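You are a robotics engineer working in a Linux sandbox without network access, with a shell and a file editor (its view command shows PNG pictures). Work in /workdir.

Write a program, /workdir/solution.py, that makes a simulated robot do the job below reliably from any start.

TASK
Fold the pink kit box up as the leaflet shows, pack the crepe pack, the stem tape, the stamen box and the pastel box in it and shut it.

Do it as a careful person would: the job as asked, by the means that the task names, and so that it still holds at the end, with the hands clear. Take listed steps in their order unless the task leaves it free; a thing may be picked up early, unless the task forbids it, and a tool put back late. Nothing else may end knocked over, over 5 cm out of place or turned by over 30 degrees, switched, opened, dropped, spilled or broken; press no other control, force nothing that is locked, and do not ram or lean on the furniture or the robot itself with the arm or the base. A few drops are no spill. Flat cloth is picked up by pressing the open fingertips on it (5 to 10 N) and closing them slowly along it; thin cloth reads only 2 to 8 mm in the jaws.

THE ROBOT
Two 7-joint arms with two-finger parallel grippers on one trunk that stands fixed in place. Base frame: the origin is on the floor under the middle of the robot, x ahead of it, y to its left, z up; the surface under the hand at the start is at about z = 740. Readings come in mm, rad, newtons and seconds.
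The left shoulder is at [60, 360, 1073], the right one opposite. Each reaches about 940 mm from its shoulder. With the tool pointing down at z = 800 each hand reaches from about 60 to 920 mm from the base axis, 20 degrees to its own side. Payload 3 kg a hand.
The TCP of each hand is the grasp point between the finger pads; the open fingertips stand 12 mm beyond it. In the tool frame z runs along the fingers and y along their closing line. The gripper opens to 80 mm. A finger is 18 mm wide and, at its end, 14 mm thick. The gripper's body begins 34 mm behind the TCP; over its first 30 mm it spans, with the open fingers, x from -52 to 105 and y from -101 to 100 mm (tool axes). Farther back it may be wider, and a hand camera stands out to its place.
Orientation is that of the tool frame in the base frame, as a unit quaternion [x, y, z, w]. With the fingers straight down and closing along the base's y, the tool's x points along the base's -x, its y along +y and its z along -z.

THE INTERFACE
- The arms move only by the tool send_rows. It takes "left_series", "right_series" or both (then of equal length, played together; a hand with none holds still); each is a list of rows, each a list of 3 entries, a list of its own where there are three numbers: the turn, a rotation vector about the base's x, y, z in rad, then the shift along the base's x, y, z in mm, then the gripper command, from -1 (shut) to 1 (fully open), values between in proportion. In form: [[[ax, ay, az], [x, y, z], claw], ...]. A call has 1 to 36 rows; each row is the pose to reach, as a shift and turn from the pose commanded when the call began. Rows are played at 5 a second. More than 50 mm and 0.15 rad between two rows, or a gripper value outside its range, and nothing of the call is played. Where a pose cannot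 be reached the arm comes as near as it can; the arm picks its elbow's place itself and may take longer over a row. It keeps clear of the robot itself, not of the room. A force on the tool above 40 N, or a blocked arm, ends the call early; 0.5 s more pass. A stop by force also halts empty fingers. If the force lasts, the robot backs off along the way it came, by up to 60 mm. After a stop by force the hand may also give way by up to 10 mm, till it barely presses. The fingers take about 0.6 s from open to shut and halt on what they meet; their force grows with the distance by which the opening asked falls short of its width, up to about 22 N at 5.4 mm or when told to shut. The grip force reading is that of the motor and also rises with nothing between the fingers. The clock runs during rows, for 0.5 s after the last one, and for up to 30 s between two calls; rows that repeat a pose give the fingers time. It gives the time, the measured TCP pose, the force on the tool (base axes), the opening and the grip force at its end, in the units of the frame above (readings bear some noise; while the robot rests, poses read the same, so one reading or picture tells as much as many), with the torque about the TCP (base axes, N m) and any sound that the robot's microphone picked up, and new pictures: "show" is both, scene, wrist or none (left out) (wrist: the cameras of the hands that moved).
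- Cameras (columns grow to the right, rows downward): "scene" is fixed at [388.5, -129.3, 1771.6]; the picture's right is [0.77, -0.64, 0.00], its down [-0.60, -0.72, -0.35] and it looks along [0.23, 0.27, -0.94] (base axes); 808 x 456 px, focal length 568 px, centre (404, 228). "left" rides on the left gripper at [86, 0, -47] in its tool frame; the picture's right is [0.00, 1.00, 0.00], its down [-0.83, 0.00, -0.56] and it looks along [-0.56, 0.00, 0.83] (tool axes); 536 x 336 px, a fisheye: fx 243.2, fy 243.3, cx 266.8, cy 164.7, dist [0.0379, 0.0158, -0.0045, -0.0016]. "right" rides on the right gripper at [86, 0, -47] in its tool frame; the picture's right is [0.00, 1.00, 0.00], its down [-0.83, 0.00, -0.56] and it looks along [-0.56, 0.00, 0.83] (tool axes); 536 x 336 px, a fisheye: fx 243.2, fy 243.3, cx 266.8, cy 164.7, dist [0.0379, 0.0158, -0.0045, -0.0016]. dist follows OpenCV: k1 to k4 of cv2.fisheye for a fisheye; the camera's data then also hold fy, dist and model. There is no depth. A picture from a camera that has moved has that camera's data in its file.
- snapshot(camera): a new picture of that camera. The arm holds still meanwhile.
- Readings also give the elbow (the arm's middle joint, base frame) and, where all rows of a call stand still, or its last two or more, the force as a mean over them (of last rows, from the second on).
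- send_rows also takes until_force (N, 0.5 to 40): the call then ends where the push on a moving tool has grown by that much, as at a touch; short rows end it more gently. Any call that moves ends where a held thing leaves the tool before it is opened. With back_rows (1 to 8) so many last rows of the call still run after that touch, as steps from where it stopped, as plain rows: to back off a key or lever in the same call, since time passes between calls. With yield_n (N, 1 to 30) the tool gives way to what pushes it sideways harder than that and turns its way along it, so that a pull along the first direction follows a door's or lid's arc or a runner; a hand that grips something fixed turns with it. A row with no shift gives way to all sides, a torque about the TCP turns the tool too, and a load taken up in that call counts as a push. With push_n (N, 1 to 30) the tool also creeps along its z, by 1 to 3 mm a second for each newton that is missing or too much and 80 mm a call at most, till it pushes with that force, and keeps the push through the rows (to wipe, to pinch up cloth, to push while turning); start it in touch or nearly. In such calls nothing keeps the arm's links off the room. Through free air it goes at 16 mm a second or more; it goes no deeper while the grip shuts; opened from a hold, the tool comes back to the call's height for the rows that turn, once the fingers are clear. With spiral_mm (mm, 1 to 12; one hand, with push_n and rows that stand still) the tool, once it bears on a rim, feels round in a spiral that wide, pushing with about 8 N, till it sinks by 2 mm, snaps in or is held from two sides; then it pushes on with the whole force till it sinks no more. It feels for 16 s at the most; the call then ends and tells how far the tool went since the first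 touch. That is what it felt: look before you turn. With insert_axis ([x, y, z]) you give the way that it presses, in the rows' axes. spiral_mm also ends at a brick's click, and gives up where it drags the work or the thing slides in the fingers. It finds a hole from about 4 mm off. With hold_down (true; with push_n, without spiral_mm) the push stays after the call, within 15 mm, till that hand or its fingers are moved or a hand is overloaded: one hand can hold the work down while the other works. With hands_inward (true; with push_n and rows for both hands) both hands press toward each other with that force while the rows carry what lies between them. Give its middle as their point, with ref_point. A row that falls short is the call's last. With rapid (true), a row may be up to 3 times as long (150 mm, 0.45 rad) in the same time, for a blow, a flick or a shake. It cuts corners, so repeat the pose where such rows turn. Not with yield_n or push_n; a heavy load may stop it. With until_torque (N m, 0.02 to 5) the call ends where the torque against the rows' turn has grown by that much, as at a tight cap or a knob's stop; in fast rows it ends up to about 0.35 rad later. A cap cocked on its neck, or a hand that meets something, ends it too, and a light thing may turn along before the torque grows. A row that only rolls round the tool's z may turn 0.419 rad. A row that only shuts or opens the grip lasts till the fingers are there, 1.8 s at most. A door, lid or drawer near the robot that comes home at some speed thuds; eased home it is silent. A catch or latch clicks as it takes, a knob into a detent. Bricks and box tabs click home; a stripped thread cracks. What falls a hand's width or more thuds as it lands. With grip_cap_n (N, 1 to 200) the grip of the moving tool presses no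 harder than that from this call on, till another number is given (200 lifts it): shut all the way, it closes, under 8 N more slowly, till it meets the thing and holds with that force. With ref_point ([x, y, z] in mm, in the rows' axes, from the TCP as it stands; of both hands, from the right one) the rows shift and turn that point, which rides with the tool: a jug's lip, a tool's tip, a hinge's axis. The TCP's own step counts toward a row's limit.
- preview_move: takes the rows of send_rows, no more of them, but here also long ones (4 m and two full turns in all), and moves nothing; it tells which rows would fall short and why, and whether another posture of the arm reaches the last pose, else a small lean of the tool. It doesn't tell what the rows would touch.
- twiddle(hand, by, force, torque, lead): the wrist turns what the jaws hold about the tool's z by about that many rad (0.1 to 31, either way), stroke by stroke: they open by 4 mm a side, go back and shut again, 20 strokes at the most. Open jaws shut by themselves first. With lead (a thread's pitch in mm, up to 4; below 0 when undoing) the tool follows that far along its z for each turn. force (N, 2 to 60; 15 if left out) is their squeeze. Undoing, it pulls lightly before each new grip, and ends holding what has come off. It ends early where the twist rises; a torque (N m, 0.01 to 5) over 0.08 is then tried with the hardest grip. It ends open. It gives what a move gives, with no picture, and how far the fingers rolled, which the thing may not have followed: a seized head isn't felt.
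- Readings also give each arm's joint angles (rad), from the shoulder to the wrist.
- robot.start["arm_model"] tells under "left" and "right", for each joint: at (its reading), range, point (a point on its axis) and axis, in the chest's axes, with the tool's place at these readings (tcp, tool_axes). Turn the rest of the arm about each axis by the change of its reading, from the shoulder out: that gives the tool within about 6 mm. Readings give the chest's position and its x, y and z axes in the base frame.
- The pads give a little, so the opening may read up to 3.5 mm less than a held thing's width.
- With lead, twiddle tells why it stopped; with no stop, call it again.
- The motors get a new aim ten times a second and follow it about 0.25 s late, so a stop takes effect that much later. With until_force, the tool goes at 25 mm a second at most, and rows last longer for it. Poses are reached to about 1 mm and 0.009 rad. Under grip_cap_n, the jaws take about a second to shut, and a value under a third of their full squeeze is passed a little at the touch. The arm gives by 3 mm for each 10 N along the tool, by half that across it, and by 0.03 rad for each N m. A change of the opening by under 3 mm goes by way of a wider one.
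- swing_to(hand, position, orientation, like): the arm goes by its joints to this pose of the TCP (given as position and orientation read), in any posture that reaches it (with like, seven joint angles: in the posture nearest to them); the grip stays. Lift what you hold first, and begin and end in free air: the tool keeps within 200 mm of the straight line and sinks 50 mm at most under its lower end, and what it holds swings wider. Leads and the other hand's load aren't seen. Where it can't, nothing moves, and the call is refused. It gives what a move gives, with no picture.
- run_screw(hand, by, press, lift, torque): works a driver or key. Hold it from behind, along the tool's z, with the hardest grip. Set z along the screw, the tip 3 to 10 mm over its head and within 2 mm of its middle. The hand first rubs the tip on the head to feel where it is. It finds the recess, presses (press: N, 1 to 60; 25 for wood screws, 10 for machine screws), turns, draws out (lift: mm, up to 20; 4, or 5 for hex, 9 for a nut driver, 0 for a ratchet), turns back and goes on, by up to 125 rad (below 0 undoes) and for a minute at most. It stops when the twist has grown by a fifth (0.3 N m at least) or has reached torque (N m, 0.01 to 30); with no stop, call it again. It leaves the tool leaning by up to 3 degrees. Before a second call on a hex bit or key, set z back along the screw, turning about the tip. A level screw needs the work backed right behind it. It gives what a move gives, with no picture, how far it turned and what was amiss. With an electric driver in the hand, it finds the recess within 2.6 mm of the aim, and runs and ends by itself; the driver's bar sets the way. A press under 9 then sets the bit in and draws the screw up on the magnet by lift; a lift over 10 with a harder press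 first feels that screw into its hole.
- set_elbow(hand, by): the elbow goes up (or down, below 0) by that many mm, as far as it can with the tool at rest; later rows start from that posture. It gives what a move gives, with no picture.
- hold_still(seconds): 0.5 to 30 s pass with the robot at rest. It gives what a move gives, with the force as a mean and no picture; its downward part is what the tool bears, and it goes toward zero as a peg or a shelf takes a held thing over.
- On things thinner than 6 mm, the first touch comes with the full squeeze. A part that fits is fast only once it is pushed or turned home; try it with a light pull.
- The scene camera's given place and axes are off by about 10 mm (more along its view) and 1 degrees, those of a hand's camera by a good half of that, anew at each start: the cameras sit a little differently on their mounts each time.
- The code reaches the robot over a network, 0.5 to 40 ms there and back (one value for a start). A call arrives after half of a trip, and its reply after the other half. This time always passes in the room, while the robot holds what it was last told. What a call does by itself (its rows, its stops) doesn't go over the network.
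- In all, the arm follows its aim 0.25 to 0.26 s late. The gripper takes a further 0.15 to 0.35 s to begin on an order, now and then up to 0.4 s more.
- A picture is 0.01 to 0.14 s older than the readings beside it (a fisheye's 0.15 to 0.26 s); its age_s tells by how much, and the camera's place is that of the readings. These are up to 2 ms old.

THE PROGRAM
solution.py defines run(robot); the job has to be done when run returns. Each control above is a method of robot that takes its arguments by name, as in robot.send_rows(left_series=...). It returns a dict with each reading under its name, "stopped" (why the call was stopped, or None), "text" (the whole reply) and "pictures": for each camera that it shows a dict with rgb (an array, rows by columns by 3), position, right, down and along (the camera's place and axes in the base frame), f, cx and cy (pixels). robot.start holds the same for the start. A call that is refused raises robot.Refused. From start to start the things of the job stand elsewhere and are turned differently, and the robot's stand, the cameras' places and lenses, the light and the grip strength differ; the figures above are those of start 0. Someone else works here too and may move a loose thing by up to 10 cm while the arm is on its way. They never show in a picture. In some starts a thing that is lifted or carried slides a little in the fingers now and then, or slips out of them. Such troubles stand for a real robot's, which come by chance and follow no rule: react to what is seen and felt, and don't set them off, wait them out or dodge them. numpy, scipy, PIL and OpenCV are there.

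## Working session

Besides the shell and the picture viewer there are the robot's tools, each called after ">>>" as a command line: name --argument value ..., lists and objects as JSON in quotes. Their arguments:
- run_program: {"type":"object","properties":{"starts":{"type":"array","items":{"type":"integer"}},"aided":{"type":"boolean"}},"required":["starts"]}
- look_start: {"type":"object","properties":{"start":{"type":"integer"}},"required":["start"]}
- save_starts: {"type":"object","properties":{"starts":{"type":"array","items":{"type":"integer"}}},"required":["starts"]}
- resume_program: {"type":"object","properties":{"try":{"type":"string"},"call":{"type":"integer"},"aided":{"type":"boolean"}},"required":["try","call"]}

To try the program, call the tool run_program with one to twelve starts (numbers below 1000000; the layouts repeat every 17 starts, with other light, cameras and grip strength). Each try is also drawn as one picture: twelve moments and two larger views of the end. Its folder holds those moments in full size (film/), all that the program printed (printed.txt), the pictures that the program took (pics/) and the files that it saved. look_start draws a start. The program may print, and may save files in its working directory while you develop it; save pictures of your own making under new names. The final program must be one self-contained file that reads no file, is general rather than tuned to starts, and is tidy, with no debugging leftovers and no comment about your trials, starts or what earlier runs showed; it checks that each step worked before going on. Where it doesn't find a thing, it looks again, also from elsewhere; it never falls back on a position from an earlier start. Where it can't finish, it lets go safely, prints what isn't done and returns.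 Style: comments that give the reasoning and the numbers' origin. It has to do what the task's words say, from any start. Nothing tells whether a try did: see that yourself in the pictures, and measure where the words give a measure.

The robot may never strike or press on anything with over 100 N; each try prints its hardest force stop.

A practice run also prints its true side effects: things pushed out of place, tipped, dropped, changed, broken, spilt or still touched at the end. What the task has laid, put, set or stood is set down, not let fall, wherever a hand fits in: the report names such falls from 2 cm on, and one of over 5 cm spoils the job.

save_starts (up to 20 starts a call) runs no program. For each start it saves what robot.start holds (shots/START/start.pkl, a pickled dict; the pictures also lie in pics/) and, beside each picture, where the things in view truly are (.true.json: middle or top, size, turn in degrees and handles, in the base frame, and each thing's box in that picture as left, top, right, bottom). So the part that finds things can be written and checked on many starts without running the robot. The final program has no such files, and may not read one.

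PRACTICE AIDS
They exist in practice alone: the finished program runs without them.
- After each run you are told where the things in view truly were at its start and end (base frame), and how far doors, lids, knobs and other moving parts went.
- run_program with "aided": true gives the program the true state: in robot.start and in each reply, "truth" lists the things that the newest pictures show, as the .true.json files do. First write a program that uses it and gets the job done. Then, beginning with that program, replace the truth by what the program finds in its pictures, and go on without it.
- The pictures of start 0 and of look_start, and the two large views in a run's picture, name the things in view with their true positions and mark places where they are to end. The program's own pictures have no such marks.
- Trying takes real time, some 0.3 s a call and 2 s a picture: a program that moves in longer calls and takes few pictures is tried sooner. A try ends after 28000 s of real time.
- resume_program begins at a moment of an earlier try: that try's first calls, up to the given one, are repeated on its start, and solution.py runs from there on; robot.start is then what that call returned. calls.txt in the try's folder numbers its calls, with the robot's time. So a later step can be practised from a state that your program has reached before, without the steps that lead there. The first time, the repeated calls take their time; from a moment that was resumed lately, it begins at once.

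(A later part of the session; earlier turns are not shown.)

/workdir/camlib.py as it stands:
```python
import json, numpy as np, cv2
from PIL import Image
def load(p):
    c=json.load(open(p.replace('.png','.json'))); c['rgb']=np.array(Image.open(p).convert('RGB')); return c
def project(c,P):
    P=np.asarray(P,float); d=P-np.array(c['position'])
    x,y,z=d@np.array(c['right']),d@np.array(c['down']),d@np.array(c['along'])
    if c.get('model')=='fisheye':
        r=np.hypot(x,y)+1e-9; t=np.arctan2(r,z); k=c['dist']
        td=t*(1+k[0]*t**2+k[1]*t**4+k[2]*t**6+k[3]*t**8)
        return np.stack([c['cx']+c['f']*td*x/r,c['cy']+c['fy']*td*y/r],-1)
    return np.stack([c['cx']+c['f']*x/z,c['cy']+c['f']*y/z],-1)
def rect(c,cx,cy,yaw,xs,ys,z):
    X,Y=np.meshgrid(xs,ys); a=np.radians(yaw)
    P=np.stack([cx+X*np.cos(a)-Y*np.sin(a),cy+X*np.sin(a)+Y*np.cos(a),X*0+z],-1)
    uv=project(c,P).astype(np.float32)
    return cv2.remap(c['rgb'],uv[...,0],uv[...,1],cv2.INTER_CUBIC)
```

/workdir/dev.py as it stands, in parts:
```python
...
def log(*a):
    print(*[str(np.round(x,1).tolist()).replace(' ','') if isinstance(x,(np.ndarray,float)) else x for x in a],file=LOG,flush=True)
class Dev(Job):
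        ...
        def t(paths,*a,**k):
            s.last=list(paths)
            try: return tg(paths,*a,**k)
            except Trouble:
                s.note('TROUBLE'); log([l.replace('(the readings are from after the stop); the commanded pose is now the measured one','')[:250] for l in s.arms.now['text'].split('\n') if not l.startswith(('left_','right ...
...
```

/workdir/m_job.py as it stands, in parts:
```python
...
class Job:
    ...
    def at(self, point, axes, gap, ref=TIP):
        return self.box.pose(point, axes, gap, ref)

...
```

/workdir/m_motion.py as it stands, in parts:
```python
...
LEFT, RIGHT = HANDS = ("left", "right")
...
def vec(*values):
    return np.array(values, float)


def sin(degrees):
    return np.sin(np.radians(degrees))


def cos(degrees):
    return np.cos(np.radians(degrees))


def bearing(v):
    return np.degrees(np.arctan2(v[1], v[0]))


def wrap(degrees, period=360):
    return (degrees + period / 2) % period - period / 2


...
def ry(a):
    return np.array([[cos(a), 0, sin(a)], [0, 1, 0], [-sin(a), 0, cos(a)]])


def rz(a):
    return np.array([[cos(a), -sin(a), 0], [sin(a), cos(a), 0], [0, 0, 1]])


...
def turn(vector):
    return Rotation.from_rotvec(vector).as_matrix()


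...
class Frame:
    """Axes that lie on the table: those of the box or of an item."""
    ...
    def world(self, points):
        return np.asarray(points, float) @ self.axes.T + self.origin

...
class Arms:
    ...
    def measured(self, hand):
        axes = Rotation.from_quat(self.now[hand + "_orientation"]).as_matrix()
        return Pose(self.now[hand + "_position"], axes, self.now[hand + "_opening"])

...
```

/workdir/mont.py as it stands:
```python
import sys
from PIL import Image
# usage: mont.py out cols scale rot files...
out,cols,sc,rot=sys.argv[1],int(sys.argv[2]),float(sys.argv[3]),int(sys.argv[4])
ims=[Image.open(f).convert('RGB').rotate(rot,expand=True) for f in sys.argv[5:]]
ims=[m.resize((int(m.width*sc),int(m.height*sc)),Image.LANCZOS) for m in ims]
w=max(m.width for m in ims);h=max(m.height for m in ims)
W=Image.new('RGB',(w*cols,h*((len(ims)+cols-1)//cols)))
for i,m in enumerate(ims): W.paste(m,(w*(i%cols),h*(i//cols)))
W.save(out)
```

>>> run_program --starts '[1,25]' --aided true

```text
start 1: the program ran to its end; ended at 75 s after 39 calls; force stops 0; side effects: none; picture: runs/038_start1/film.png
truly, at the start (base frame, mm): pink kit box middle [512.0, 208.0, 741.0], turned 108.0 degrees; crepe pack middle [611.0, 34.0, 748.0], turned 13.0 degrees; pink kit box inside top [510.0, 208.0, 743.0], turned 108.0 degrees; stem tape middle [722.0, -107.0, 748.0], turned 178.0 degrees; stamen box middle [781.0, 42.0, 748.0], turned 78.0 degrees; pastel box middle [565.0, -74.0, 748.0], turned 124.0 degrees; pink kit box right side middle [476.0, 320.0, 741.0], turned to 0.0 degrees (shut 90.0, open 0.0); pink kit box right front ear middle [578.0, 353.0, 741.0], turned to -0.0 degrees (shut 90.0, open 0.0); pink kit box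 right back ear middle [374.0, 286.0, 741.0], turned to 0.0 degrees (shut 90.0, open 0.0); pink kit box front wall middle [614.0, 241.0, 741.0], turned to -0.0 degrees (shut 90.0, open 0.0); pink kit box back wall middle [410.0, 175.0, 741.0], turned to -0.0 degrees (shut 90.0, open 0.0); pink kit box wall top middle [642.0, 250.0, 741.0], turned to -0.0 degrees (shut 90.0, open 0.0); pink kit box inner wall middle [669.0, 259.0, 741.0], turned to -0.0 degrees (shut 90.0, open 0.0); pink kit box left side middle [548.0, 97.0, 741.0], turned to -0.0 degrees (shut 90.0, open 0.0); pink kit box left back ear middle [447.0, 64.0, 741.0], turned to 0.0 degrees (shut 90.0, open 0.0); pink kit box right lid wing middle [277.0, 244.0, 741.0], turned to 0.0 degrees (shut 90.0, open 0.0)
truly, at the end (base frame, mm): pink kit box middle [512.0, 208.0, 741.0], turned 108.0 degrees; crepe pack middle [611.0, 34.0, 748.0], turned 13.0 degrees; pink kit box inside top [510.0, 208.0, 743.0], turned 108.0 degrees; stem tape middle [722.0, -107.0, 748.0], turned 178.0 degrees; stamen box middle [781.0, 42.0, 748.0], turned 78.0 degrees; pastel box middle [565.0, -74.0, 748.0], turned 124.0 degrees; pink kit box right side middle [476.0, 320.0, 741.0], turned to 0.0 degrees (shut 90.0, open 0.0); pink kit box right front ear middle [578.0, 353.0, 741.0], turned to -0.0 degrees (shut 90.0, open 0.0); pink kit box left lid wing middle [343.0, 41.0, 741.0], turned to 0.0 degrees (shut 90.0, open 0.0); pink kit box left back ear middle [447.0, 64.0, 741.0], turned to 0.0 degrees (shut 90.0, open 0.0); pink kit box right back ear middle [374.0, 286.0, 741.0], turned to 0.0 degrees (shut 90.0, open 0.0); pink kit box left side middle [548.0, 97.0, 741.0], turned to -0.0 degrees (shut 90.0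, open 0.0)
truly, parts that move: pink kit box right side turns from 90 (shut) to 0 (open) degrees: 0 at the start, 0 to 0 on the way, 0 at the end; pink kit box right front ear turns from 90 (shut) to 0 (open) degrees: -0 at the start, -0 to -0 on the way, -0 at the end; pink kit box right back ear turns from 90 (shut) to 0 (open) degrees: 0 at the start, 0 to 0 on the way, 0 at the end; pink kit box front wall turns from 90 (shut) to 0 (open) degrees: -0 at the start, -0 to -0 on the way, -0 at the end; pink kit box back wall turns from 90 (shut) to 0 (open) degrees: -0 at the start, -0 to -0 on the way, -0 at the end; pink kit box wall top turns from 90 (shut) to 0 (open) degrees: -0 at the start, -0 to -0 on the way, -0 at the end; pink kit box inner wall turns from 90 (shut) to 0 (open) degrees: -0 at the start, -0 to -0 on the way, -0 at the end; pink kit box left side turns from 90 (shut) to 0 (open) degrees: -0 at the start, -0 to -0 on the way, -0 at the end

start 25: the program ran to its end; ended at 75 s after 39 calls; force stops 0; side effects: none; picture: runs/038_start25/film.png
truly, at the start (base frame, mm): pink kit box middle [544.0, 175.0, 741.0], turned -27.0 degrees; crepe pack middle [517.0, -103.0, 748.0], turned -61.0 degrees; pink kit box inside top [545.0, 177.0, 743.0], turned -27.0 degrees; stem tape middle [838.0, -74.0, 748.0], turned -56.0 degrees; stamen box middle [632.0, -122.0, 748.0], turned -158.0 degrees; pastel box middle [729.0, -62.0, 748.0], turned 132.0 degrees; pink kit box back wall middle [592.0, 271.0, 741.0], turned to -0.0 degrees (shut 90.0, open 0.0); pink kit box left back ear middle [488.0, 323.0, 741.0], turned to 0.0 degrees (shut 90.0, open 0.0); pink kit box lid middle [638.0, 362.0, 741.0], turned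 to 0.0 degrees (shut 90.0, open 0.0); pink kit box right back ear middle [696.0, 218.0, 741.0], turned to 0.0 degrees (shut 90.0, open 0.0); pink kit box left side middle [439.0, 228.0, 741.0], turned to 0.0 degrees (shut 90.0, open 0.0); pink kit box left lid wing middle [544.0, 413.0, 741.0], turned to 0.0 degrees (shut 90.0, open 0.0); pink kit box right lid wing middle [735.0, 317.0, 741.0], turned to 0.0 degrees (shut 90.0, open 0.0); pink kit box right side middle [649.0, 122.0, 741.0], turned to 0.0 degrees (shut 90.0, open 0.0); pink kit box lid flap middle [682.0, 449.0, 741.0], turned to 0.0 degrees (shut 90.0, open 0.0); pink kit box front wall middle [496.0, 80.0, 741.0], turned to -0.0 degrees (shut 90.0, open 0.0)
truly, at the end (base frame, mm): pink kit box middle [544.0, 175.0, 741.0], turned -27.0 degrees; crepe pack middle [517.0, -103.0, 748.0], turned -61.0 degrees; pink kit box inside top [545.0, 177.0, 743.0], turned -27.0 degrees; stem tape middle [838.0, -74.0, 748.0], turned -56.0 degrees; stamen box middle [632.0, -122.0, 748.0], turned -158.0 degrees; pastel box middle [729.0, -62.0, 748.0], turned 132.0 degrees; pink kit box left lid wing middle [544.0, 413.0, 741.0], turned to 0.0 degrees (shut 90.0, open 0.0); pink kit box inner wall middle [470.0, 28.0, 741.0], turned to -0.0 degrees (shut 90.0, open 0.0); pink kit box left back ear middle [488.0, 323.0, 741.0], turned to 0.0 degrees (shut 90.0, open 0.0); pink kit box lid flap middle [682.0, 449.0, 741.0], turned to 0.0 degrees (shut 90.0, open 0.0); pink kit box wall top middle [483.0, 54.0, 741.0], turned to -0.0 degrees (shut 90.0, open 0.0); pink kit box right front ear middle [600.0, 27.0, 741.0], turned to -0.0 degrees (shut 90.0, open 0.0); pink kit box lid middle [638.0, 362.0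, 741.0], turned to 0.0 degrees (shut 90.0, open 0.0); pink kit box front wall middle [496.0, 80.0, 741.0], turned to -0.0 degrees (shut 90.0, open 0.0); pink kit box back wall middle [592.0, 271.0, 741.0], turned to -0.0 degrees (shut 90.0, open 0.0); pink kit box left side middle [439.0, 228.0, 741.0], turned to 0.0 degrees (shut 90.0, open 0.0)
truly, parts that move: pink kit box back wall turns from 90 (shut) to 0 (open) degrees: -0 at the start, -0 to -0 on the way, -0 at the end; pink kit box left back ear turns from 90 (shut) to 0 (open) degrees: 0 at the start, 0 to 0 on the way, 0 at the end; pink kit box lid turns from 90 (shut) to 0 (open) degrees: 0 at the start, 0 to 0 on the way, 0 at the end; pink kit box right back ear turns from 90 (shut) to 0 (open) degrees: 0 at the start, 0 to 0 on the way, 0 at the end; pink kit box left side turns from 90 (shut) to 0 (open) degrees: 0 at the start, 0 to 0 on the way, 0 at the end; pink kit box left lid wing turns from 90 (shut) to 0 (open) degrees: 0 at the start, 0 to 0 on the way, 0 at the end; pink kit box right lid wing turns from 90 (shut) to 0 (open) degrees: 0 at the start, 0 to 0 on the way, 0 at the end; pink kit box right side turns from 90 (shut) to 0 (open) degrees: 0 at the start, 0 to 0 on the way, 0 at the end
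```

```bash
cd /workdir; ls runs | tail -2; cat runs/038*/log.txt;  python mont.py v/a.png 4 0.6 0 $(ls runs/038_start25/pics/*t.png | tail -12)
```

```text
038_start1
038_start25
```

View /workdir/v/a.png

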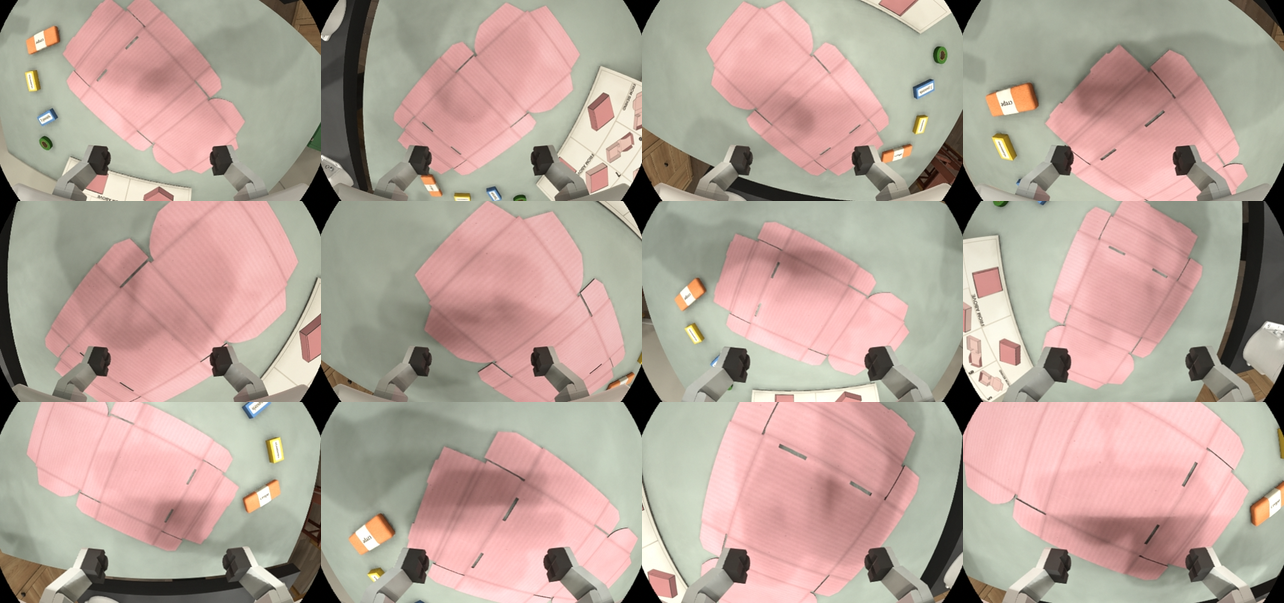

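```bash
cd /workdir; cat > c2.py <<'E'
import pickle,json,numpy as np,cv2,glob
from camlib import *
def chroma(rgb):
    l=np.log(cv2.GaussianBlur(rgb.astype(np.float32),(0,0),0.8)+8); return l[...,0]-l[...,1],l[...,2]-l[...,1],l[...,1]
for r in ('038_start1','038_start25'):
    V,T=pickle.load(open(f'runs/{r}/cal.pkl','rb'))
    o=[]
    for h,c in V:
        a,b,g=chroma(c['rgb']); ok=g>4.2; t=np.percentile(a[ok],15); m=ok&(abs(a-t)<.04); o.append((np.median(a[m]),np.median(b[m])))
    print(np.round(np.array(o,float).T,3).tolist())
o=[]
for f in sorted(glob.glob('runs/0[123]*_start2/pics/*left.png'))[::3]:
    a,b,g=chroma(load(f)['rgb']); ok=g>4.2; t=np.percentile(a[ok],8); m=ok&(abs(a-t)<.04); o.append((np.median(a[m]),np.median(b[m])))
print(np.round(np.array(o,float).T,2).tolist())
# chroma histogram
H=np.zeros((600,700,3)); N=np.zeros((600,700))
ims=[load(f)['rgb'] for f in glob.glob('shots/*/pics/000_right.png')+glob.glob('runs/0[23]*_start2/pics/*t.png')]
for im in ims:
    a,b,g=chroma(im); ok=g>4.2; t=np.percentile(a[ok],8); m=ok&(abs(a-t)<.04)
    if t>0.05: continue
    a=a-np.median(a[m]); b=b-np.median(b[m]); k=g>3.4
    x=np.clip((a[k]+1.1)*300,0,699).astype(int); y=np.clip((0.9-b[k])*300,0,599).astype(int)
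    np.add.at(H,(y,x),im[k]); np.add.at(N,(y,x),1)
im=(H/np.maximum(N,1)[...,None]*(N>2)[...,None]).astype(np.uint8); d=np.repeat(np.clip(np.log1p(N)*35,0,255).astype(np.uint8)[...,None],3,2)
for m in (im,d):
  for v in np.arange(-1,1.3,.2):
    x=int((v+1.1)*300); y=int((.9-v)*300); cv2.line(m,(x,0),(x,599),(70,70,70)); cv2.line(m,(0,y),(699,y),(70,70,70)); cv2.putText(m,'%.1f'%v,(x,595),0,.35,(255,255,255)); cv2.putText(m,'%.1f'%v,(0,y),0,.35,(255,255,255))
Image.fromarray(np.hstack([im,d])).save('v/a.png')
E
python c2.py
```

```text
[[-0.087, -0.084, -0.085, -0.087, -0.085, -0.085, -0.105, -0.103, -0.104, -0.103, -0.099, -0.103], [-0.055, -0.05, -0.054, -0.055, -0.051, -0.052, -0.053, -0.05, -0.052, -0.051, -0.049, -0.05]]
[[-0.037, -0.035, -0.036, -0.037, -0.036, -0.035, -0.047, -0.046, -0.046, -0.047, -0.046, -0.046], [-0.1, -0.099, -0.099, -0.099, -0.098, -0.101, -0.089, -0.088, -0.088, -0.089, -0.088, -0.088]]
[[-0.1, -0.08, -0.09, -0.09, -0.09, -0.09, -0.08, -0.08, -0.09, -0.09, -0.08, -0.09, -0.09, -0.09, -0.09, -0.09, -0.09, -0.09, -0.09], [-0.04, -0.04, -0.04, -0.04, -0.04, -0.04, -0.05, -0.04, -0.05, -0.04, -0.03, -0.04, -0.04, -0.04, -0.04, -0.04, -0.04, -0.05, -0.04]]
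```

View /workdir/v/a.png

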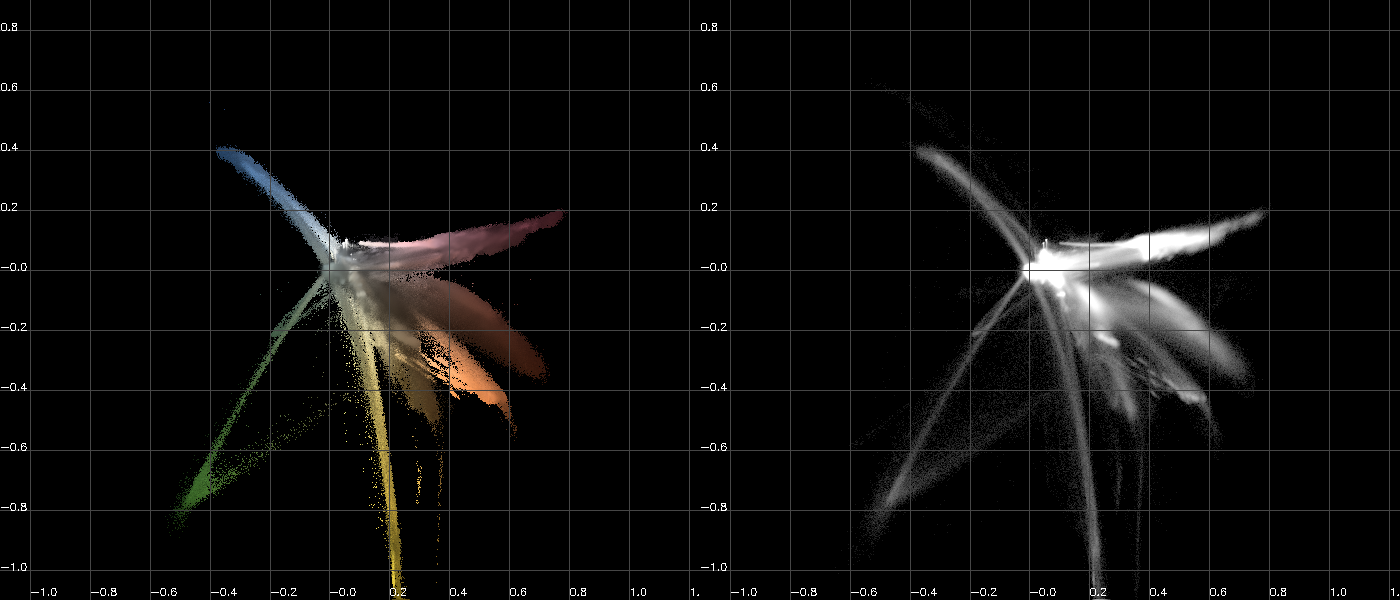

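```bash
cd /workdir; cat > m_vision.py <<'E'


# ---------------------------------------------------------------- the box and how it is seen

def mirrored(outline):
    return [(-x, y) for x, y in outline[::-1]]


def symmetric(*half):
    return list(half) + mirrored(half)


class Panel:
    """A stiff piece of the blank. `crease` is the middle of the line that it turns about,
    `out` the bearing from there to its free edge, `outline` runs anticlockwise."""

    def __init__(self, parent, crease, out, outline):
        self.parent, self.crease, self.out = parent, vec(*crease, CARD / 2), out
        self.width = max((vec(*corner, 0) - self.crease) @ rz(out)[:, 0] for corner in outline)
        points, normals = [], []
        for a, b in zip(outline, outline[1:] + outline[:1]):
            edge = vec(*b, 0) - vec(*a, 0)
            for t in np.linspace(0, 1, 1 + int(np.linalg.norm(edge) / 5), endpoint=False):
                points.append(vec(*a, 0) + t * edge)
                normals.append(rz(bearing(edge) - 90)[:, 0] * (t > 0))   # a corner has none
        self.points, self.normals = np.array(points), np.array(normals)


CARD = 3.0
SIDE = [(91.5, -78.2), (143, -78.2), (143, 78.2), (91.5, 78.2)]
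EAR = [(94.5, 78.2), (143, 78.2), (143, 116), (135, 136), (94.5, 136)]
FRONT_EAR = [(x, -y) for x, y in EAR[::-1]]
WING = [(87, 137.5), (98, 141.5), (109, 150.5), (120, 165), (130, 187), (130, 262), (87, 279)]
PANELS = {
    "floor": Panel(None, (0, 0), 0, symmetric((91.5, -81.5), (91.5, 81.5))),
    "right side": Panel("floor", (91.5, 0), 0, SIDE),
    "left side": Panel("floor", (-91.5, 0), 180, mirrored(SIDE)),
    "right back ear": Panel("right side", (118, 78.2), 90, EAR),
    "left back ear": Panel("left side", (-118, 78.2), 90, mirrored(EAR)),
    "right front ear": Panel("right side", (118, -78.2), -90, FRONT_EAR),
    "left front ear": Panel("left side", (-118, -78.2), -90, mirrored(FRONT_EAR)),
    "front wall": Panel("floor", (0, -81.5), -90, symmetric((93, -132.5), (93, -81.5))),
    "wall top": Panel("front wall", (0, -132.5), -90, symmetric((88, -139.3), (88, -132.5))),
    "inner wall": Panel("wall top", (0, -139.3), -90, symmetric((88, -188), (88, -139.3))),
    "back wall": Panel("floor", (0, 81.5), 90, symmetric((93, 81.5), (93, 132.4))),
    "lid": Panel("back wall", (0, 132.4), 90, symmetric((87, 132.4), (87, 286))),
    "right wing": Panel("lid", (87, 225), 0, WING),
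    "left wing": Panel("lid", (-87, 225), 180, mirrored(WING)),
    "flap": Panel("lid", (0, 286), 90, symmetric((82, 286), (72, 329))),
}
PLACE = ("x", "y", "yaw")
MOUNT = {hand: [(hand, k) for k in range(6)] for hand in HANDS}


def frame_of(state):
    return Frame(*(state[key] for key in PLACE))


def folded(state):
    """For each panel the turn and shift that take it from the flat blank into the room."""
    frame = frame_of(state)
    placed = {"floor": (frame.axes, frame.origin)}
    for name, panel in PANELS.items():
        if panel.parent:
            axes, origin = placed[panel.parent]
            bend = rz(panel.out) @ ry(-state[name]) @ rz(-panel.out)
            placed[name] = axes @ bend, origin + axes @ (panel.crease - bend @ panel.crease)
    return placed


def sample(image, pixels):
    """The image's values at an array of pixel places; 0 outside of it."""
    flat = pixels.reshape(len(pixels), -1, 2).astype(np.float32)
    return cv2.remap(image, flat, None, cv2.INTER_LINEAR).reshape(pixels.shape[:-1])


def chroma(rgb):
    """log(red / green) + i log(blue / green): shade leaves it alone, a colour cast only shifts it."""
    logs = np.log(cv2.GaussianBlur(rgb.astype(np.float32), (0, 0), 0.8) + 8)
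    return logs[..., 0] - logs[..., 1] + 1j * (logs[..., 2] - logs[..., 1])


def table_chroma(rgb):
    """The table is the least red of the large surfaces in a picture."""
    colours = chroma(rgb)[rgb[..., 1] > 60]
    colours = colours[abs(colours.real - np.percentile(colours.real, 8)) < 0.04]
    return np.median(colours.real) + 1j * np.median(colours.imag)


class View:
    """A picture of a hand's camera, with its colours taken relative to the table's."""

    def __init__(self, hand, picture, table):
        self.hand, self.picture = hand, picture
        rgb = picture["rgb"].astype(np.float32)
        self.colour, self.lit = chroma(rgb) - table, rgb.max(axis=2) > 45
        self.table = self.lit & (abs(self.colour) < 0.04)
        self.pink = self.hued(19, 17, 0.18)
        self.redness = cv2.GaussianBlur(rgb[..., 0] - float(np.exp(table.real)) * rgb[..., 1], (0, 0), 0.6)
        self.votes = self.pink.astype(np.float32) - self.table

    def hued(self, hue, spread, strength):
        return self.lit & (abs(wrap(np.angle(self.colour, deg=True) - hue)) < spread) & (abs(self.colour) > strength)

    def camera(self, state):
        """Axes (rows) and place of the camera, corrected for its mount's error."""
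        error = vec(*(state[key] for key in MOUNT[self.hand]))
        axes = np.array([self.picture[key] for key in ("right", "down", "along")])
        return turn(np.radians(error[3:])) @ axes, self.picture["position"] + error[:3] @ axes

    def project(self, state, points):
        axes, place = self.camera(state)
        lens, rays = self.picture, (points - place) @ axes.T
        aside = np.hypot(rays[:, 0], rays[:, 1]) + 1e-9
        angle = np.arctan2(aside, rays[:, 2])
        # The lens polynomial holds only within the picture, which ends near 1.2 rad.
        scale = angle * np.polyval([*lens["dist"][::-1], 1], np.minimum(angle, 1.3) ** 2) / aside
        return rays[:, :2] * scale[:, None] * (lens["f"], lens["fy"]) + (lens["cx"], lens["cy"])

    def drawn(self, outlines):
        mask = np.zeros(self.lit.shape, np.uint8)
        for outline in outlines:
            cv2.fillPoly(mask, [np.round(outline * 8).astype(np.int32)], 1, shift=3)
        return mask

    def faces(self, state, placed):
        """For each panel the outline of the face that is turned to the camera."""
        eye = self.camera(state)[1]
        return {name: PANELS[name].points + (0, 0, CARD * ((eye - origin) @ axes[:, 2] > CARD / 2))
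                for name, (axes, origin) in placed.items()}

    def pixels(self, state, placed, points):
        return self.project(state, np.vstack([points[name] @ axes.T + origin for name, (axes, origin) in placed.items()]))

    def silhouette(self, state, placed):
        return self.drawn(np.split(self.pixels(state, placed, self.faces(state, placed)), ENDS))

    def edges(self, state, window):
        """Pairs the model's silhouette with the pink's boundary within `window` pixels across it."""
        placed = folded(state)
        faces = self.faces(state, placed)
        at = self.pixels(state, placed, faces)
        across = self.pixels(state, placed, {name: faces[name] + PANELS[name].normals for name in faces}) - at
        along = self.pixels(state, placed, {name: faces[name] + PANELS[name].normals @ rz(90) for name in faces}) - at
        normal = along[:, ::-1] * (1, -1) / (np.linalg.norm(along, axis=1)[:, None] + 1e-9)
        normal *= np.sign(np.sum(normal * across, axis=1))[:, None]

        def profile(image, start, steps):
            return sample(image, start[:, None] + np.asarray(steps)[:, None] * normal[:, None])
        mask = profile(self.drawn(np.split(at, ENDS)), at, (-4, -2, 2, 4, 6))
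        steps = np.arange(-window - 1, window + 2)
        pink = profile(self.pink.astype(np.float32), at, steps) > 0.5
        drops = pink[:, :-1] & ~pink[:, 1:]
        middle = steps[:-1] + 0.5
        found = at + middle[np.argmax(drops / (1 + abs(middle)), axis=1)][:, None] * normal
        # The edge lies at the centroid of the fall in redness, and bare table must follow it.
        fall = np.maximum(-np.diff(profile(self.redness, found, np.arange(-3.5, 3))), 0) ** 2 + 1e-6
        found += (fall @ np.arange(-3, 3) / fall.sum(axis=1))[:, None] * normal
        votes = profile(self.votes, found, (-4, -2, 4, 6, 8, 11))
        good = (np.all(mask == (1, 1, 0, 0, 0), axis=1) & drops.any(axis=1)
                & (votes[:, :2].min(axis=1) > 0.5) & (np.sum(votes[:, 2:] < -0.5, axis=1) >= 2))
        return {name: faces[name][keep] for name, keep in zip(faces, np.split(good, ENDS))}, found[good], normal[good]


ENDS = np.cumsum([len(panel.points) for panel in PANELS.values()])[:-1]


def agreement(views, state):
    """Pink pixels less table pixels that the model covers."""
    placed = folded(state)
    return sum(float(np.vdot(view.silhouette(state, placed).astype(np.float32), view.votes)) for view in views)


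def climb(score, state, steps, rounds):
    """Pattern search: steps in one key at a time while that helps, then halves the steps."""
    best = score(state)
    for scale in 0.5 ** np.arange(rounds):
        for _ in range(12):
            before = best
            for key, step in steps.items():
                for trial in [{**state, key: state[key] + way * step * scale} for way in (1, -1)]:
                    value = score(trial)
                    if value > best:
                        state, best = trial, value
            if best == before:
                break
    return state


def fit(views, state, doubt, windows=(10, 5, 3)):
    """Fits the keys in `doubt` to the edges, each held to its present value with that standard
    deviation. Returns the state and the standard deviations that remain."""
    start, spread = vec(*(state[key] for key in doubt)), vec(*doubt.values())

    def at(change):
        return {**state, **dict(zip(doubt, start + change * spread))}

    def misses(change):
        trial = at(change)
        placed = folded(trial)
        return np.concatenate([np.sum((view.pixels(trial, placed, points) - found) * normal, axis=1)
                               for view, (points, found, normal) in zip(views, pairs)])
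    change, unit = np.zeros(len(doubt)), np.eye(len(doubt))
    for window in np.repeat(windows, 2):
        pairs = [view.edges(at(change), window) for view in views]
        for _ in range(2):
            miss = misses(change)
            slope = np.array([misses(change + 1e-3 * way) - miss for way in unit]) / 1e-3
            weight = 1 / (1 + (4 * miss / window) ** 2)   # one pixel of noise; strays count less
            stiffness = slope * weight @ slope.T + unit
            change = change - np.linalg.solve(stiffness, slope @ (weight * miss) + change)
    return at(change), dict(zip(doubt, spread * np.sqrt(np.diag(np.linalg.inv(stiffness)))))
E
cat > vt.py <<'E'
import pickle,time,sys
from PIL import Image
exec(open('/workdir/m_motion.py').read()+open('/workdir/m_vision.py').read())
def blank(x,y,yaw,**k): return {**{n:0. for n in PANELS},**{k:0. for h in HANDS for k in MOUNT[h]},'x':x,'y':y,'yaw':yaw}
def mkviews(V):
    tb={}
    for h,c in V: tb.setdefault(h,table_chroma(c['rgb']))
    return [View(h,c,tb[h]) for h,c in V]
def overlay(v,s,sc=2):
    im=cv2.resize(v.picture['rgb'],None,fx=sc,fy=sc,interpolation=cv2.INTER_CUBIC); pl=folded(s)
    for o in np.split(v.pixels(s,pl,v.faces(s,pl)),ENDS): cv2.polylines(im,[np.round(((o+.5)*sc-.5)*8).astype(np.int32)],True,(255,255,0),1,cv2.LINE_AA,3)
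    for p in v.edges(s,3)[1]: cv2.circle(im,tuple(np.round(((p+.5)*sc-.5)).astype(int).tolist()),1,(0,0,255),-1)
    return im
def grid(ims,c,f='/workdir/v/a.png'):
    ims=list(ims)+[ims[0]*0]*(-len(ims)%c); Image.fromarray(np.vstack([np.hstack(ims[i:i+c]) for i in range(0,len(ims),c)])).save(f)
CAL={'x':30,'y':30,'yaw':10,**{k:d for h in HANDS for k,d in zip(MOUNT[h],(6,6,12,.7,.7,.7))}}
def show(s,keys): return ' '.join('%.2f'%s[k] for k in keys)
E
cat > c3.py <<'E'
from vt import *
tops=[]
for r in ('038_start1','038_start25'):
    V,T=pickle.load(open(f'runs/{r}/cal.pkl','rb')); views=mkviews(V); b=T['pink kit box']
    t=time.time()
    s=max((climb(lambda s:agreement(views[:1],s),blank(520+69*sin(a),250-69*cos(a),a),{'x':40,'y':40,'yaw':15},3) for a in range(0,360,45)),key=lambda s:agreement(views,s))
    print(b['centre'],b['yaw'],show(s,PLACE),time.time()-t); t=time.time()
    for sub in (views[:3]+views[6:9],views[3:6]+views[9:],views):
        f,d=fit(sub,s,CAL,(20,10,5,3)); print(show(f,CAL),'%.1fs'%(time.time()-t)); t=time.time()
    print(show(d,CAL))
    pickle.dump(f,open(f'v/{r}.pkl','wb'))
    X,Y=np.meshgrid(np.arange(-160,160.1,.4),np.arange(345,-205,-.4)); P=frame_of(f).world(np.c_[X.ravel(),Y.ravel(),X.ravel()*0+3])
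    st=[]
    for v in views[3:6]+views[9:]:
        uv=v.project(f,P).reshape(*X.shape,2).astype(np.float32); im=cv2.remap(v.picture['rgb'],uv,None,cv2.INTER_CUBIC).astype(float); im[(uv[...,1]>235)|(im.sum(2)<30)]=np.nan; st.append(im)
    im=np.nan_to_num(np.nanmean(st,0)).astype(np.uint8)
    for p in PANELS.values():
        for q in p.points: cv2.circle(im,(int(round((q[0]+160)/.4)),int(round((345-q[1])/.4))),0,(0,0,255),-1)
    tops.append(im)
grid(tops,2)
E
python c3.py 2>&1 | grep -v -i warn
```

```text
  im=np.nan_to_num(np.nanmean(st,0)).astype(np.uint8)
[512.0, 208.0, 741.0] 108.0 508.79 208.79 108.75 0.6658632755279541
511.57 208.57 108.44 -5.59 4.63 -4.62 0.10 -0.45 -0.18 -1.23 -1.07 2.29 -0.06 -0.05 -0.21 0.8s
511.24 207.33 107.85 -5.47 4.23 -4.40 0.14 -0.21 -0.72 -0.76 -1.55 3.00 -0.13 0.14 -0.82 0.7s
511.57 208.07 108.15 -5.97 3.78 -4.42 0.21 -0.47 -0.47 -0.62 -2.20 2.78 0.06 0.06 -0.47 1.2s
0.09 0.08 0.05 0.31 0.22 0.11 0.04 0.05 0.05 0.31 0.24 0.10 0.04 0.05 0.06
[544.0, 175.0, 741.0] -27.0 550.00 181.00 -26.25 0.6223554611206055
544.82 174.91 -25.82 0.12 -2.28 -9.34 -0.13 0.23 0.69 -4.57 1.99 7.37 -0.19 -0.43 1.06 0.6s
544.54 174.99 -26.32 0.24 -1.16 -9.27 -0.26 0.41 0.20 -3.69 2.06 7.10 -0.13 -0.12 0.57 0.7s
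544.54 174.98 -26.35 -0.02 -1.53 -9.00 -0.23 0.26 0.10 -4.37 2.69 7.36 -0.27 -0.31 0.58 1.2s
0.05 0.06 0.04 0.25 0.24 0.10 0.04 0.04 0.04 0.27 0.23 0.09 0.04 0.04 0.04
```

View /workdir/v/a.png

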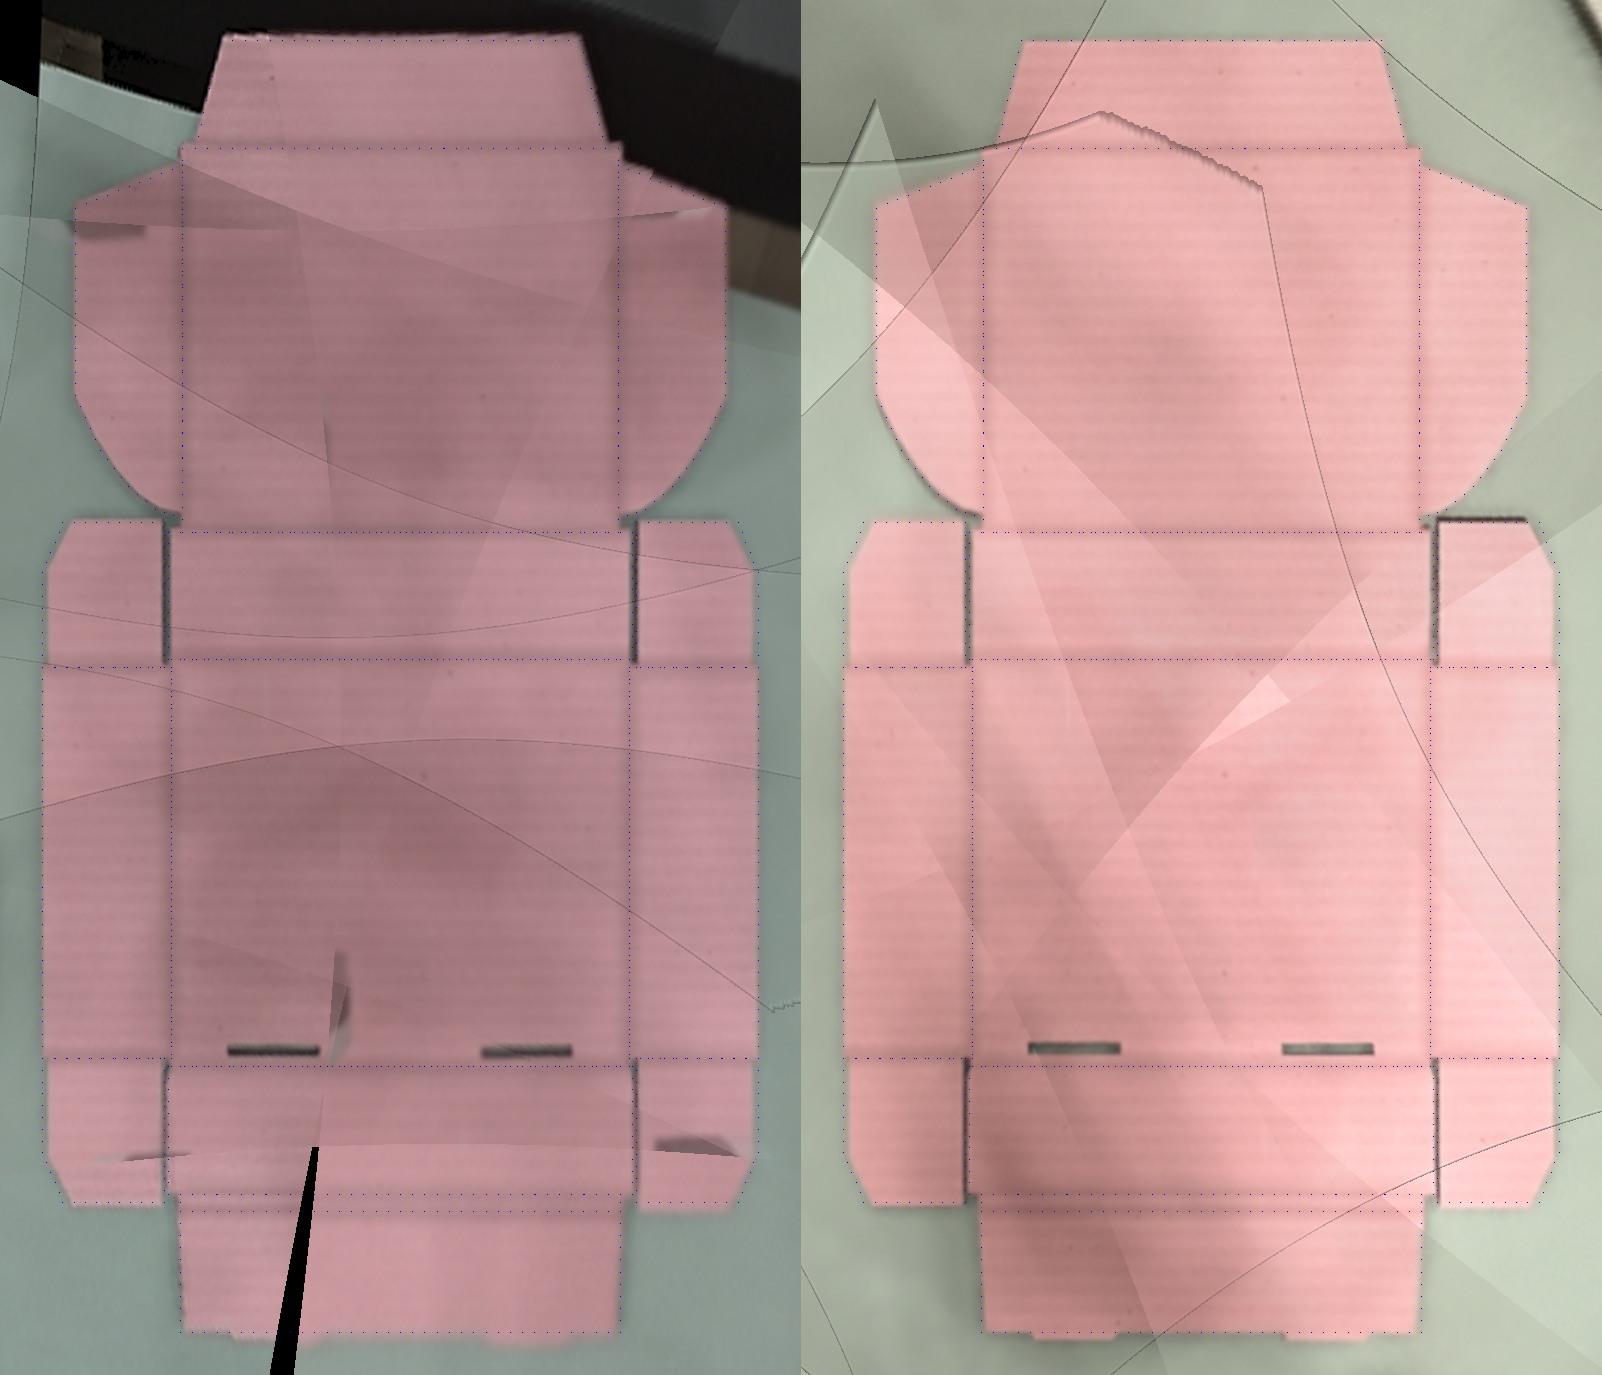

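```bash
cd /workdir; python - <<'E'
s=open('m_vision.py').read()
s=s.replace("EAR = [(94.5, 78.2), (143, 78.2), (143, 116), (135, 136), (94.5, 136)]","EAR = [(95, 78.2), (141, 78.2), (141, 117), (132, 137), (95, 137)]")
s=s.replace("symmetric((88, -188), (88, -139.3))","symmetric((34, -188), (35, -191), (66, -191), (68, -188), (87, -188), (89, -139.3))")
s=s.replace("(88, -139.3), (88, -132.5)","(89, -139.3), (89, -132.5)").replace("(93, 81.5), (93, 132.4)","(92, 81.5), (92, 132.4)")
open('m_vision.py','w').write(s)
E
cat > c4.py <<'E'
from vt import *
from scipy.optimize import least_squares
# per straight edge (mirror pairs share): an offset along the normal; scale comes from robot motion
key={}
for n,p in PANELS.items():
    e=np.cumsum(np.linalg.norm(p.normals,axis=1)==0)
    for i,q in enumerate(p.points):
        m=p.points[(e==e[i])&(np.linalg.norm(p.normals,axis=1)>0)]
        if len(m): key[n,round(q[0],3),round(q[1],3)]=((abs(round(m[:,0].mean())),round(m[:,1].mean())),p.normals[i])
for r in ('038_start1','038_start25'):
    V,T=pickle.load(open(f'runs/{r}/cal.pkl','rb')); views=mkviews(V); s=pickle.load(open(f'v/{r}.pkl','rb'))
    for sub in (views[:3]+views[6:9],views[3:6]+views[9:],views):
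        f,d=fit(sub,s,CAL,(5,3)); print(show(f,CAL))
    s=f
    print('single',[show(fit([v],s,{'x':9,'y':9,'yaw':3},(5,3))[0],PLACE) for v in views])
    pairs=[v.edges(s,4) for v in views]
    K=[{n:[key[n,round(q[0],3),round(q[1],3)] for q in P] for n,P in p[0].items()} for p in pairs]
    ids=sorted({k[0] for a in K for l in a.values() for k in l},key=lambda k:k[::-1])
    K=[{n:(np.array([ids.index(k[0]) for k in l],int),np.array([k[1] for k in l]).reshape(-1,3)) for n,l in a.items()} for a in K]
    x0=np.r_[[s[k] for k in CAL],np.zeros(len(ids))]
    def res(x):
        st={**s,**dict(zip(CAL,x))}; pl=folded(st); o=x[15:]
        return np.concatenate([np.sum((v.pixels(st,pl,{n:P[n]+o[k[n][0]][:,None]*k[n][1] for n in P})-F)*N,1) for v,(P,F,N),k in zip(views,pairs,K)]+[o*.05])
    x=least_squares(res,x0,loss='soft_l1',f_scale=.4).x
    print('rms',np.median(abs(res(x0))),np.median(abs(res(x))),np.round(x[:15],2).tolist()); print(' '.join('%d,%d:%.1f'%(*k,v) for k,v in zip(ids,x[15:])))
E
python c4.py
```

```text
511.72 208.32 108.18 -5.91 3.88 -4.34 0.21 -0.48 -0.46 0.07 -1.66 2.64 0.03 0.15 -0.39
511.74 207.53 107.85 -6.15 4.00 -4.22 0.19 -0.35 -0.76 -0.05 -2.16 3.11 0.02 0.26 -0.72
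511.79 208.10 108.10 -6.40 3.76 -4.22 0.22 -0.53 -0.55 0.17 -2.48 2.97 0.11 0.19 -0.45
single ['512.18 208.30 108.11', '512.23 208.35 108.10', '512.56 208.83 108.12', '512.94 208.46 108.04', '512.41 208.22 108.10', '512.02 208.22 108.13', '510.67 207.61 108.10', '511.19 207.91 108.17', '511.30 208.02 108.05', '511.56 207.81 108.04', '510.94 207.82 108.19', '510.92 207.59 108.12']
rms 0.20840244303605848 0.1607245507090457 [511.58, 208.02, 108.07, -6.65, 3.78, -3.7, 0.24, -0.56, -0.61, 0.72, -2.41, 3.46, 0.13, 0.27, -0.43]
50,-191:0.7 0,-188:0.6 78,-188:0.6 88,-164:-0.6 114,-137:1.1 89,-136:0.0 136,-127:-0.3 141,-98:-0.4 143,0:-0.5 141,98:-0.4 136,127:-0.7 114,137:0.1 92,140:-1.9 104,146:-0.5 114,158:-0.7 125,176:-0.3 87,209:1.2 130,224:0.1 108,270:0.8 0,286:1.2 77,308:0.4
544.85 174.94 -25.82 -0.10 -2.12 -9.23 -0.16 0.19 0.69 -5.04 2.26 7.25 -0.23 -0.49 1.05
544.57 175.01 -26.31 0.00 -1.30 -9.04 -0.25 0.35 0.17 -4.77 2.69 7.35 -0.30 -0.30 0.57
544.58 175.01 -26.35 -0.13 -1.47 -8.88 -0.24 0.24 0.09 -4.89 2.64 7.45 -0.27 -0.38 0.56
single ['544.32 174.87 -26.40', '543.95 175.01 -26.40', '543.64 175.08 -26.42', '544.02 175.12 -26.33', '544.94 174.89 -26.35', '544.40 174.91 -26.40', '545.41 175.12 -26.28', '545.10 174.70 -26.38', '544.93 175.17 -26.36', '544.80 175.57 -26.23', '544.55 175.01 -26.36', '544.58 174.65 -26.38']
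rms 0.2767695453731027 0.20063622305920997 [543.92, 173.99, -26.37, 0.01, -0.86, -7.61, -0.32, 0.24, 0.1, -4.91, 2.93, 8.79, -0.31, -0.39, 0.56]
50,-191:-2.1 0,-188:-2.1 78,-188:-2.1 88,-164:-1.1 114,-137:-1.2 89,-136:-0.6 0,-132:1.2 136,-127:-1.7 141,-98:-0.9 143,0:-1.0 141,98:-1.0 136,127:-1.0 114,137:0.8 92,140:-1.8 104,146:-1.3 114,158:-1.5 125,176:-0.9 87,209:0.6 130,224:-0.4 108,270:0.9 0,286:1.8 77,308:-0.7 0,329:0.0
```

```bash
cd /workdir; python - <<'E'
s=open('m_vision.py').read()
s=s.replace("[(87, 137.5), (98, 141.5), (109, 150.5), (120, 165), (130, 187), (130, 262), (87, 279)]","[(87, 139.5), (98, 142.5), (109, 151), (120, 166), (130.3, 187), (130.3, 262.5), (87, 280)]")
s=s.replace("(143, -78.2), (143, 78.2)","(142.7, -78.2), (142.7, 78.2)").replace("(141, 78.2), (141, 117), (132, 137), (95, 137)","(140.7, 78.2), (140.7, 117), (131.5, 137.2), (95, 137.2)").replace("(72, 329)","(72, 328.5)")
open('m_vision.py','w').write(s)
E
cat > c5.py <<'E'
from vt import *
for r in ('038_start1','038_start25'):
    V,T=pickle.load(open(f'runs/{r}/cal.pkl','rb')); views=mkviews(V); s=pickle.load(open(f'v/{r}.pkl','rb'))
    P={n.replace('lid wing','wing').replace('lid flap','flap'):t for n,t in T.items()}
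    c=lambda n:np.array(P[n]['centre'][:2])
    print('true', np.mean([c(n) for n in P if 'ear' in n or n.endswith(' side')],0), bearing(c('flap')-c('inner wall'))-90, bearing(sum(c('right '+n)-c('left '+n) for n in('side','back ear','front ear','wing'))))
    for h,sub in ((LEFT,views[:6]),(RIGHT,views[6:])):
        f,d=fit(sub,s,CAL,(5,3)); print(show(f,list(PLACE)+MOUNT[h]))
        print('   single',[show(fit([v],f,{'x':9,'y':9,'yaw':3},(5,3))[0],PLACE) for v in sub])
E
python c5.py
```

```text
Traceback (most recent call last):
  File "/workdir/c5.py", line 6, in <module>
    print('true', np.mean([c(n) for n in P if 'ear' in n or n.endswith(' side')],0), bearing(c('flap')-c('inner wall'))-90, bearing(sum(c('right '+n)-c('left '+n) for n in('side','back ear','front ear','wing'))))
                                                                                             ~^^^^^^^^
  File "/workdir/c5.py", line 5, in <lambda>
    c=lambda n:np.array(P[n]['centre'][:2])
                        ~^^^
KeyError: 'flap'
```

```bash
cd /workdir; sed -i "s/ bearing(c('flap')-c('inner wall'))-90,/ bearing(c('lid')-c('inner wall'))-90,/" c5.py; python c5.py
```

```text
Traceback (most recent call last):
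  File "/workdir/c5.py", line 6, in <module>
    print('true', np.mean([c(n) for n in P if 'ear' in n or n.endswith(' side')],0), bearing(c('lid')-c('inner wall'))-90, bearing(sum(c('right '+n)-c('left '+n) for n in('side','back ear','front ear','wing'))))
                                                                                             ~^^^^^^^
  File "/workdir/c5.py", line 5, in <lambda>
    c=lambda n:np.array(P[n]['centre'][:2])
                        ~^^^
KeyError: 'lid'
```

```bash
cd /workdir; python - <<'E'
s=open('c5.py').read()
s=s.replace("    P={n.","    import json,glob; T={t['name'].replace('pink kit box ',''):t for i in range(int(r[9:])%17,37,17) for f in glob.glob(f'shots/{i}/pics/*.true.json') for t in json.load(open(f))['things']}\n    P={n.")
open('c5.py','w').write(s)
E
python c5.py
```

```text
Traceback (most recent call last):
  File "/workdir/c5.py", line 7, in <module>
    print('true', np.mean([c(n) for n in P if 'ear' in n or n.endswith(' side')],0), bearing(c('lid')-c('inner wall'))-90, bearing(sum(c('right '+n)-c('left '+n) for n in('side','back ear','front ear','wing'))))
                                                                                             ~^^^^^^^
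  File "/workdir/c5.py", line 6, in <lambda>
    c=lambda n:np.array(P[n]['centre'][:2])
                        ~^^^
KeyError: 'lid'
```

```bash
cd /workdir; python - <<'E'
import json
print([t['name'] for t in json.load(open('shots/1/pics/000_left.true.json'))['things']])
s=open('c5.py').read()
import re
s=re.sub(r"    print\('true'.*\n","    print(sorted(P))\n",s)
open('c5.py','w').write(s)
E
python c5.py
```

```text
['pink kit box', 'crepe pack', 'pink kit box inside', 'stem tape', 'stamen box', 'pastel box', 'pink kit box right side', 'pink kit box right front ear', 'pink kit box right back ear', 'pink kit box front wall', 'pink kit box back wall', 'pink kit box wall top', 'pink kit box inner wall', 'pink kit box left side', 'pink kit box left back ear', 'pink kit box right lid wing']
['back wall', 'box leaflet', 'crepe pack', 'front wall', 'inner wall', 'inside', 'left back ear', 'left front ear', 'left side', 'pastel box', 'pink kit box', 'right back ear', 'right front ear', 'right side', 'right wing', 'stamen box', 'stem tape', 'wall top']
512.54 208.57 108.15 -6.27 3.33 -4.06 0.29 -0.54 -0.51
   single ['512.41 208.65 108.13', '512.44 208.57 108.16', '512.58 208.75 108.13', '512.77 208.49 108.07', '512.69 208.65 108.16', '512.43 208.37 108.16']
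511.10 207.90 108.17 0.36 -2.36 3.32 0.08 0.20 -0.37
   single ['510.78 207.94 108.17', '511.17 207.94 108.20', '511.36 207.99 108.11', '511.34 207.87 108.12', '511.03 207.93 108.19', '511.03 207.85 108.18']
['back wall', 'crepe pack', 'flap', 'front wall', 'inside', 'left back ear', 'left side', 'left wing', 'lid', 'pastel box', 'pink kit box', 'right back ear', 'right front ear', 'right side', 'right wing', 'stamen box', 'stem tape']
543.76 175.15 -26.72 1.30 -2.62 -8.86 -0.10 0.44 -0.19
   single ['543.68 175.04 -26.74', '543.46 175.23 -26.74', '543.54 175.18 -26.74', '543.73 175.05 -26.69', '544.33 175.48 -26.67', '543.79 175.13 -26.71']
545.11 174.87 -26.80 -4.36 2.11 7.65 -0.20 -0.23 0.14
   single ['545.14 174.75 -26.75', '545.36 174.71 -26.82', '545.23 175.08 -26.84', '545.14 174.99 -26.71', '544.83 174.89 -26.82', '544.92 174.62 -26.86']
```

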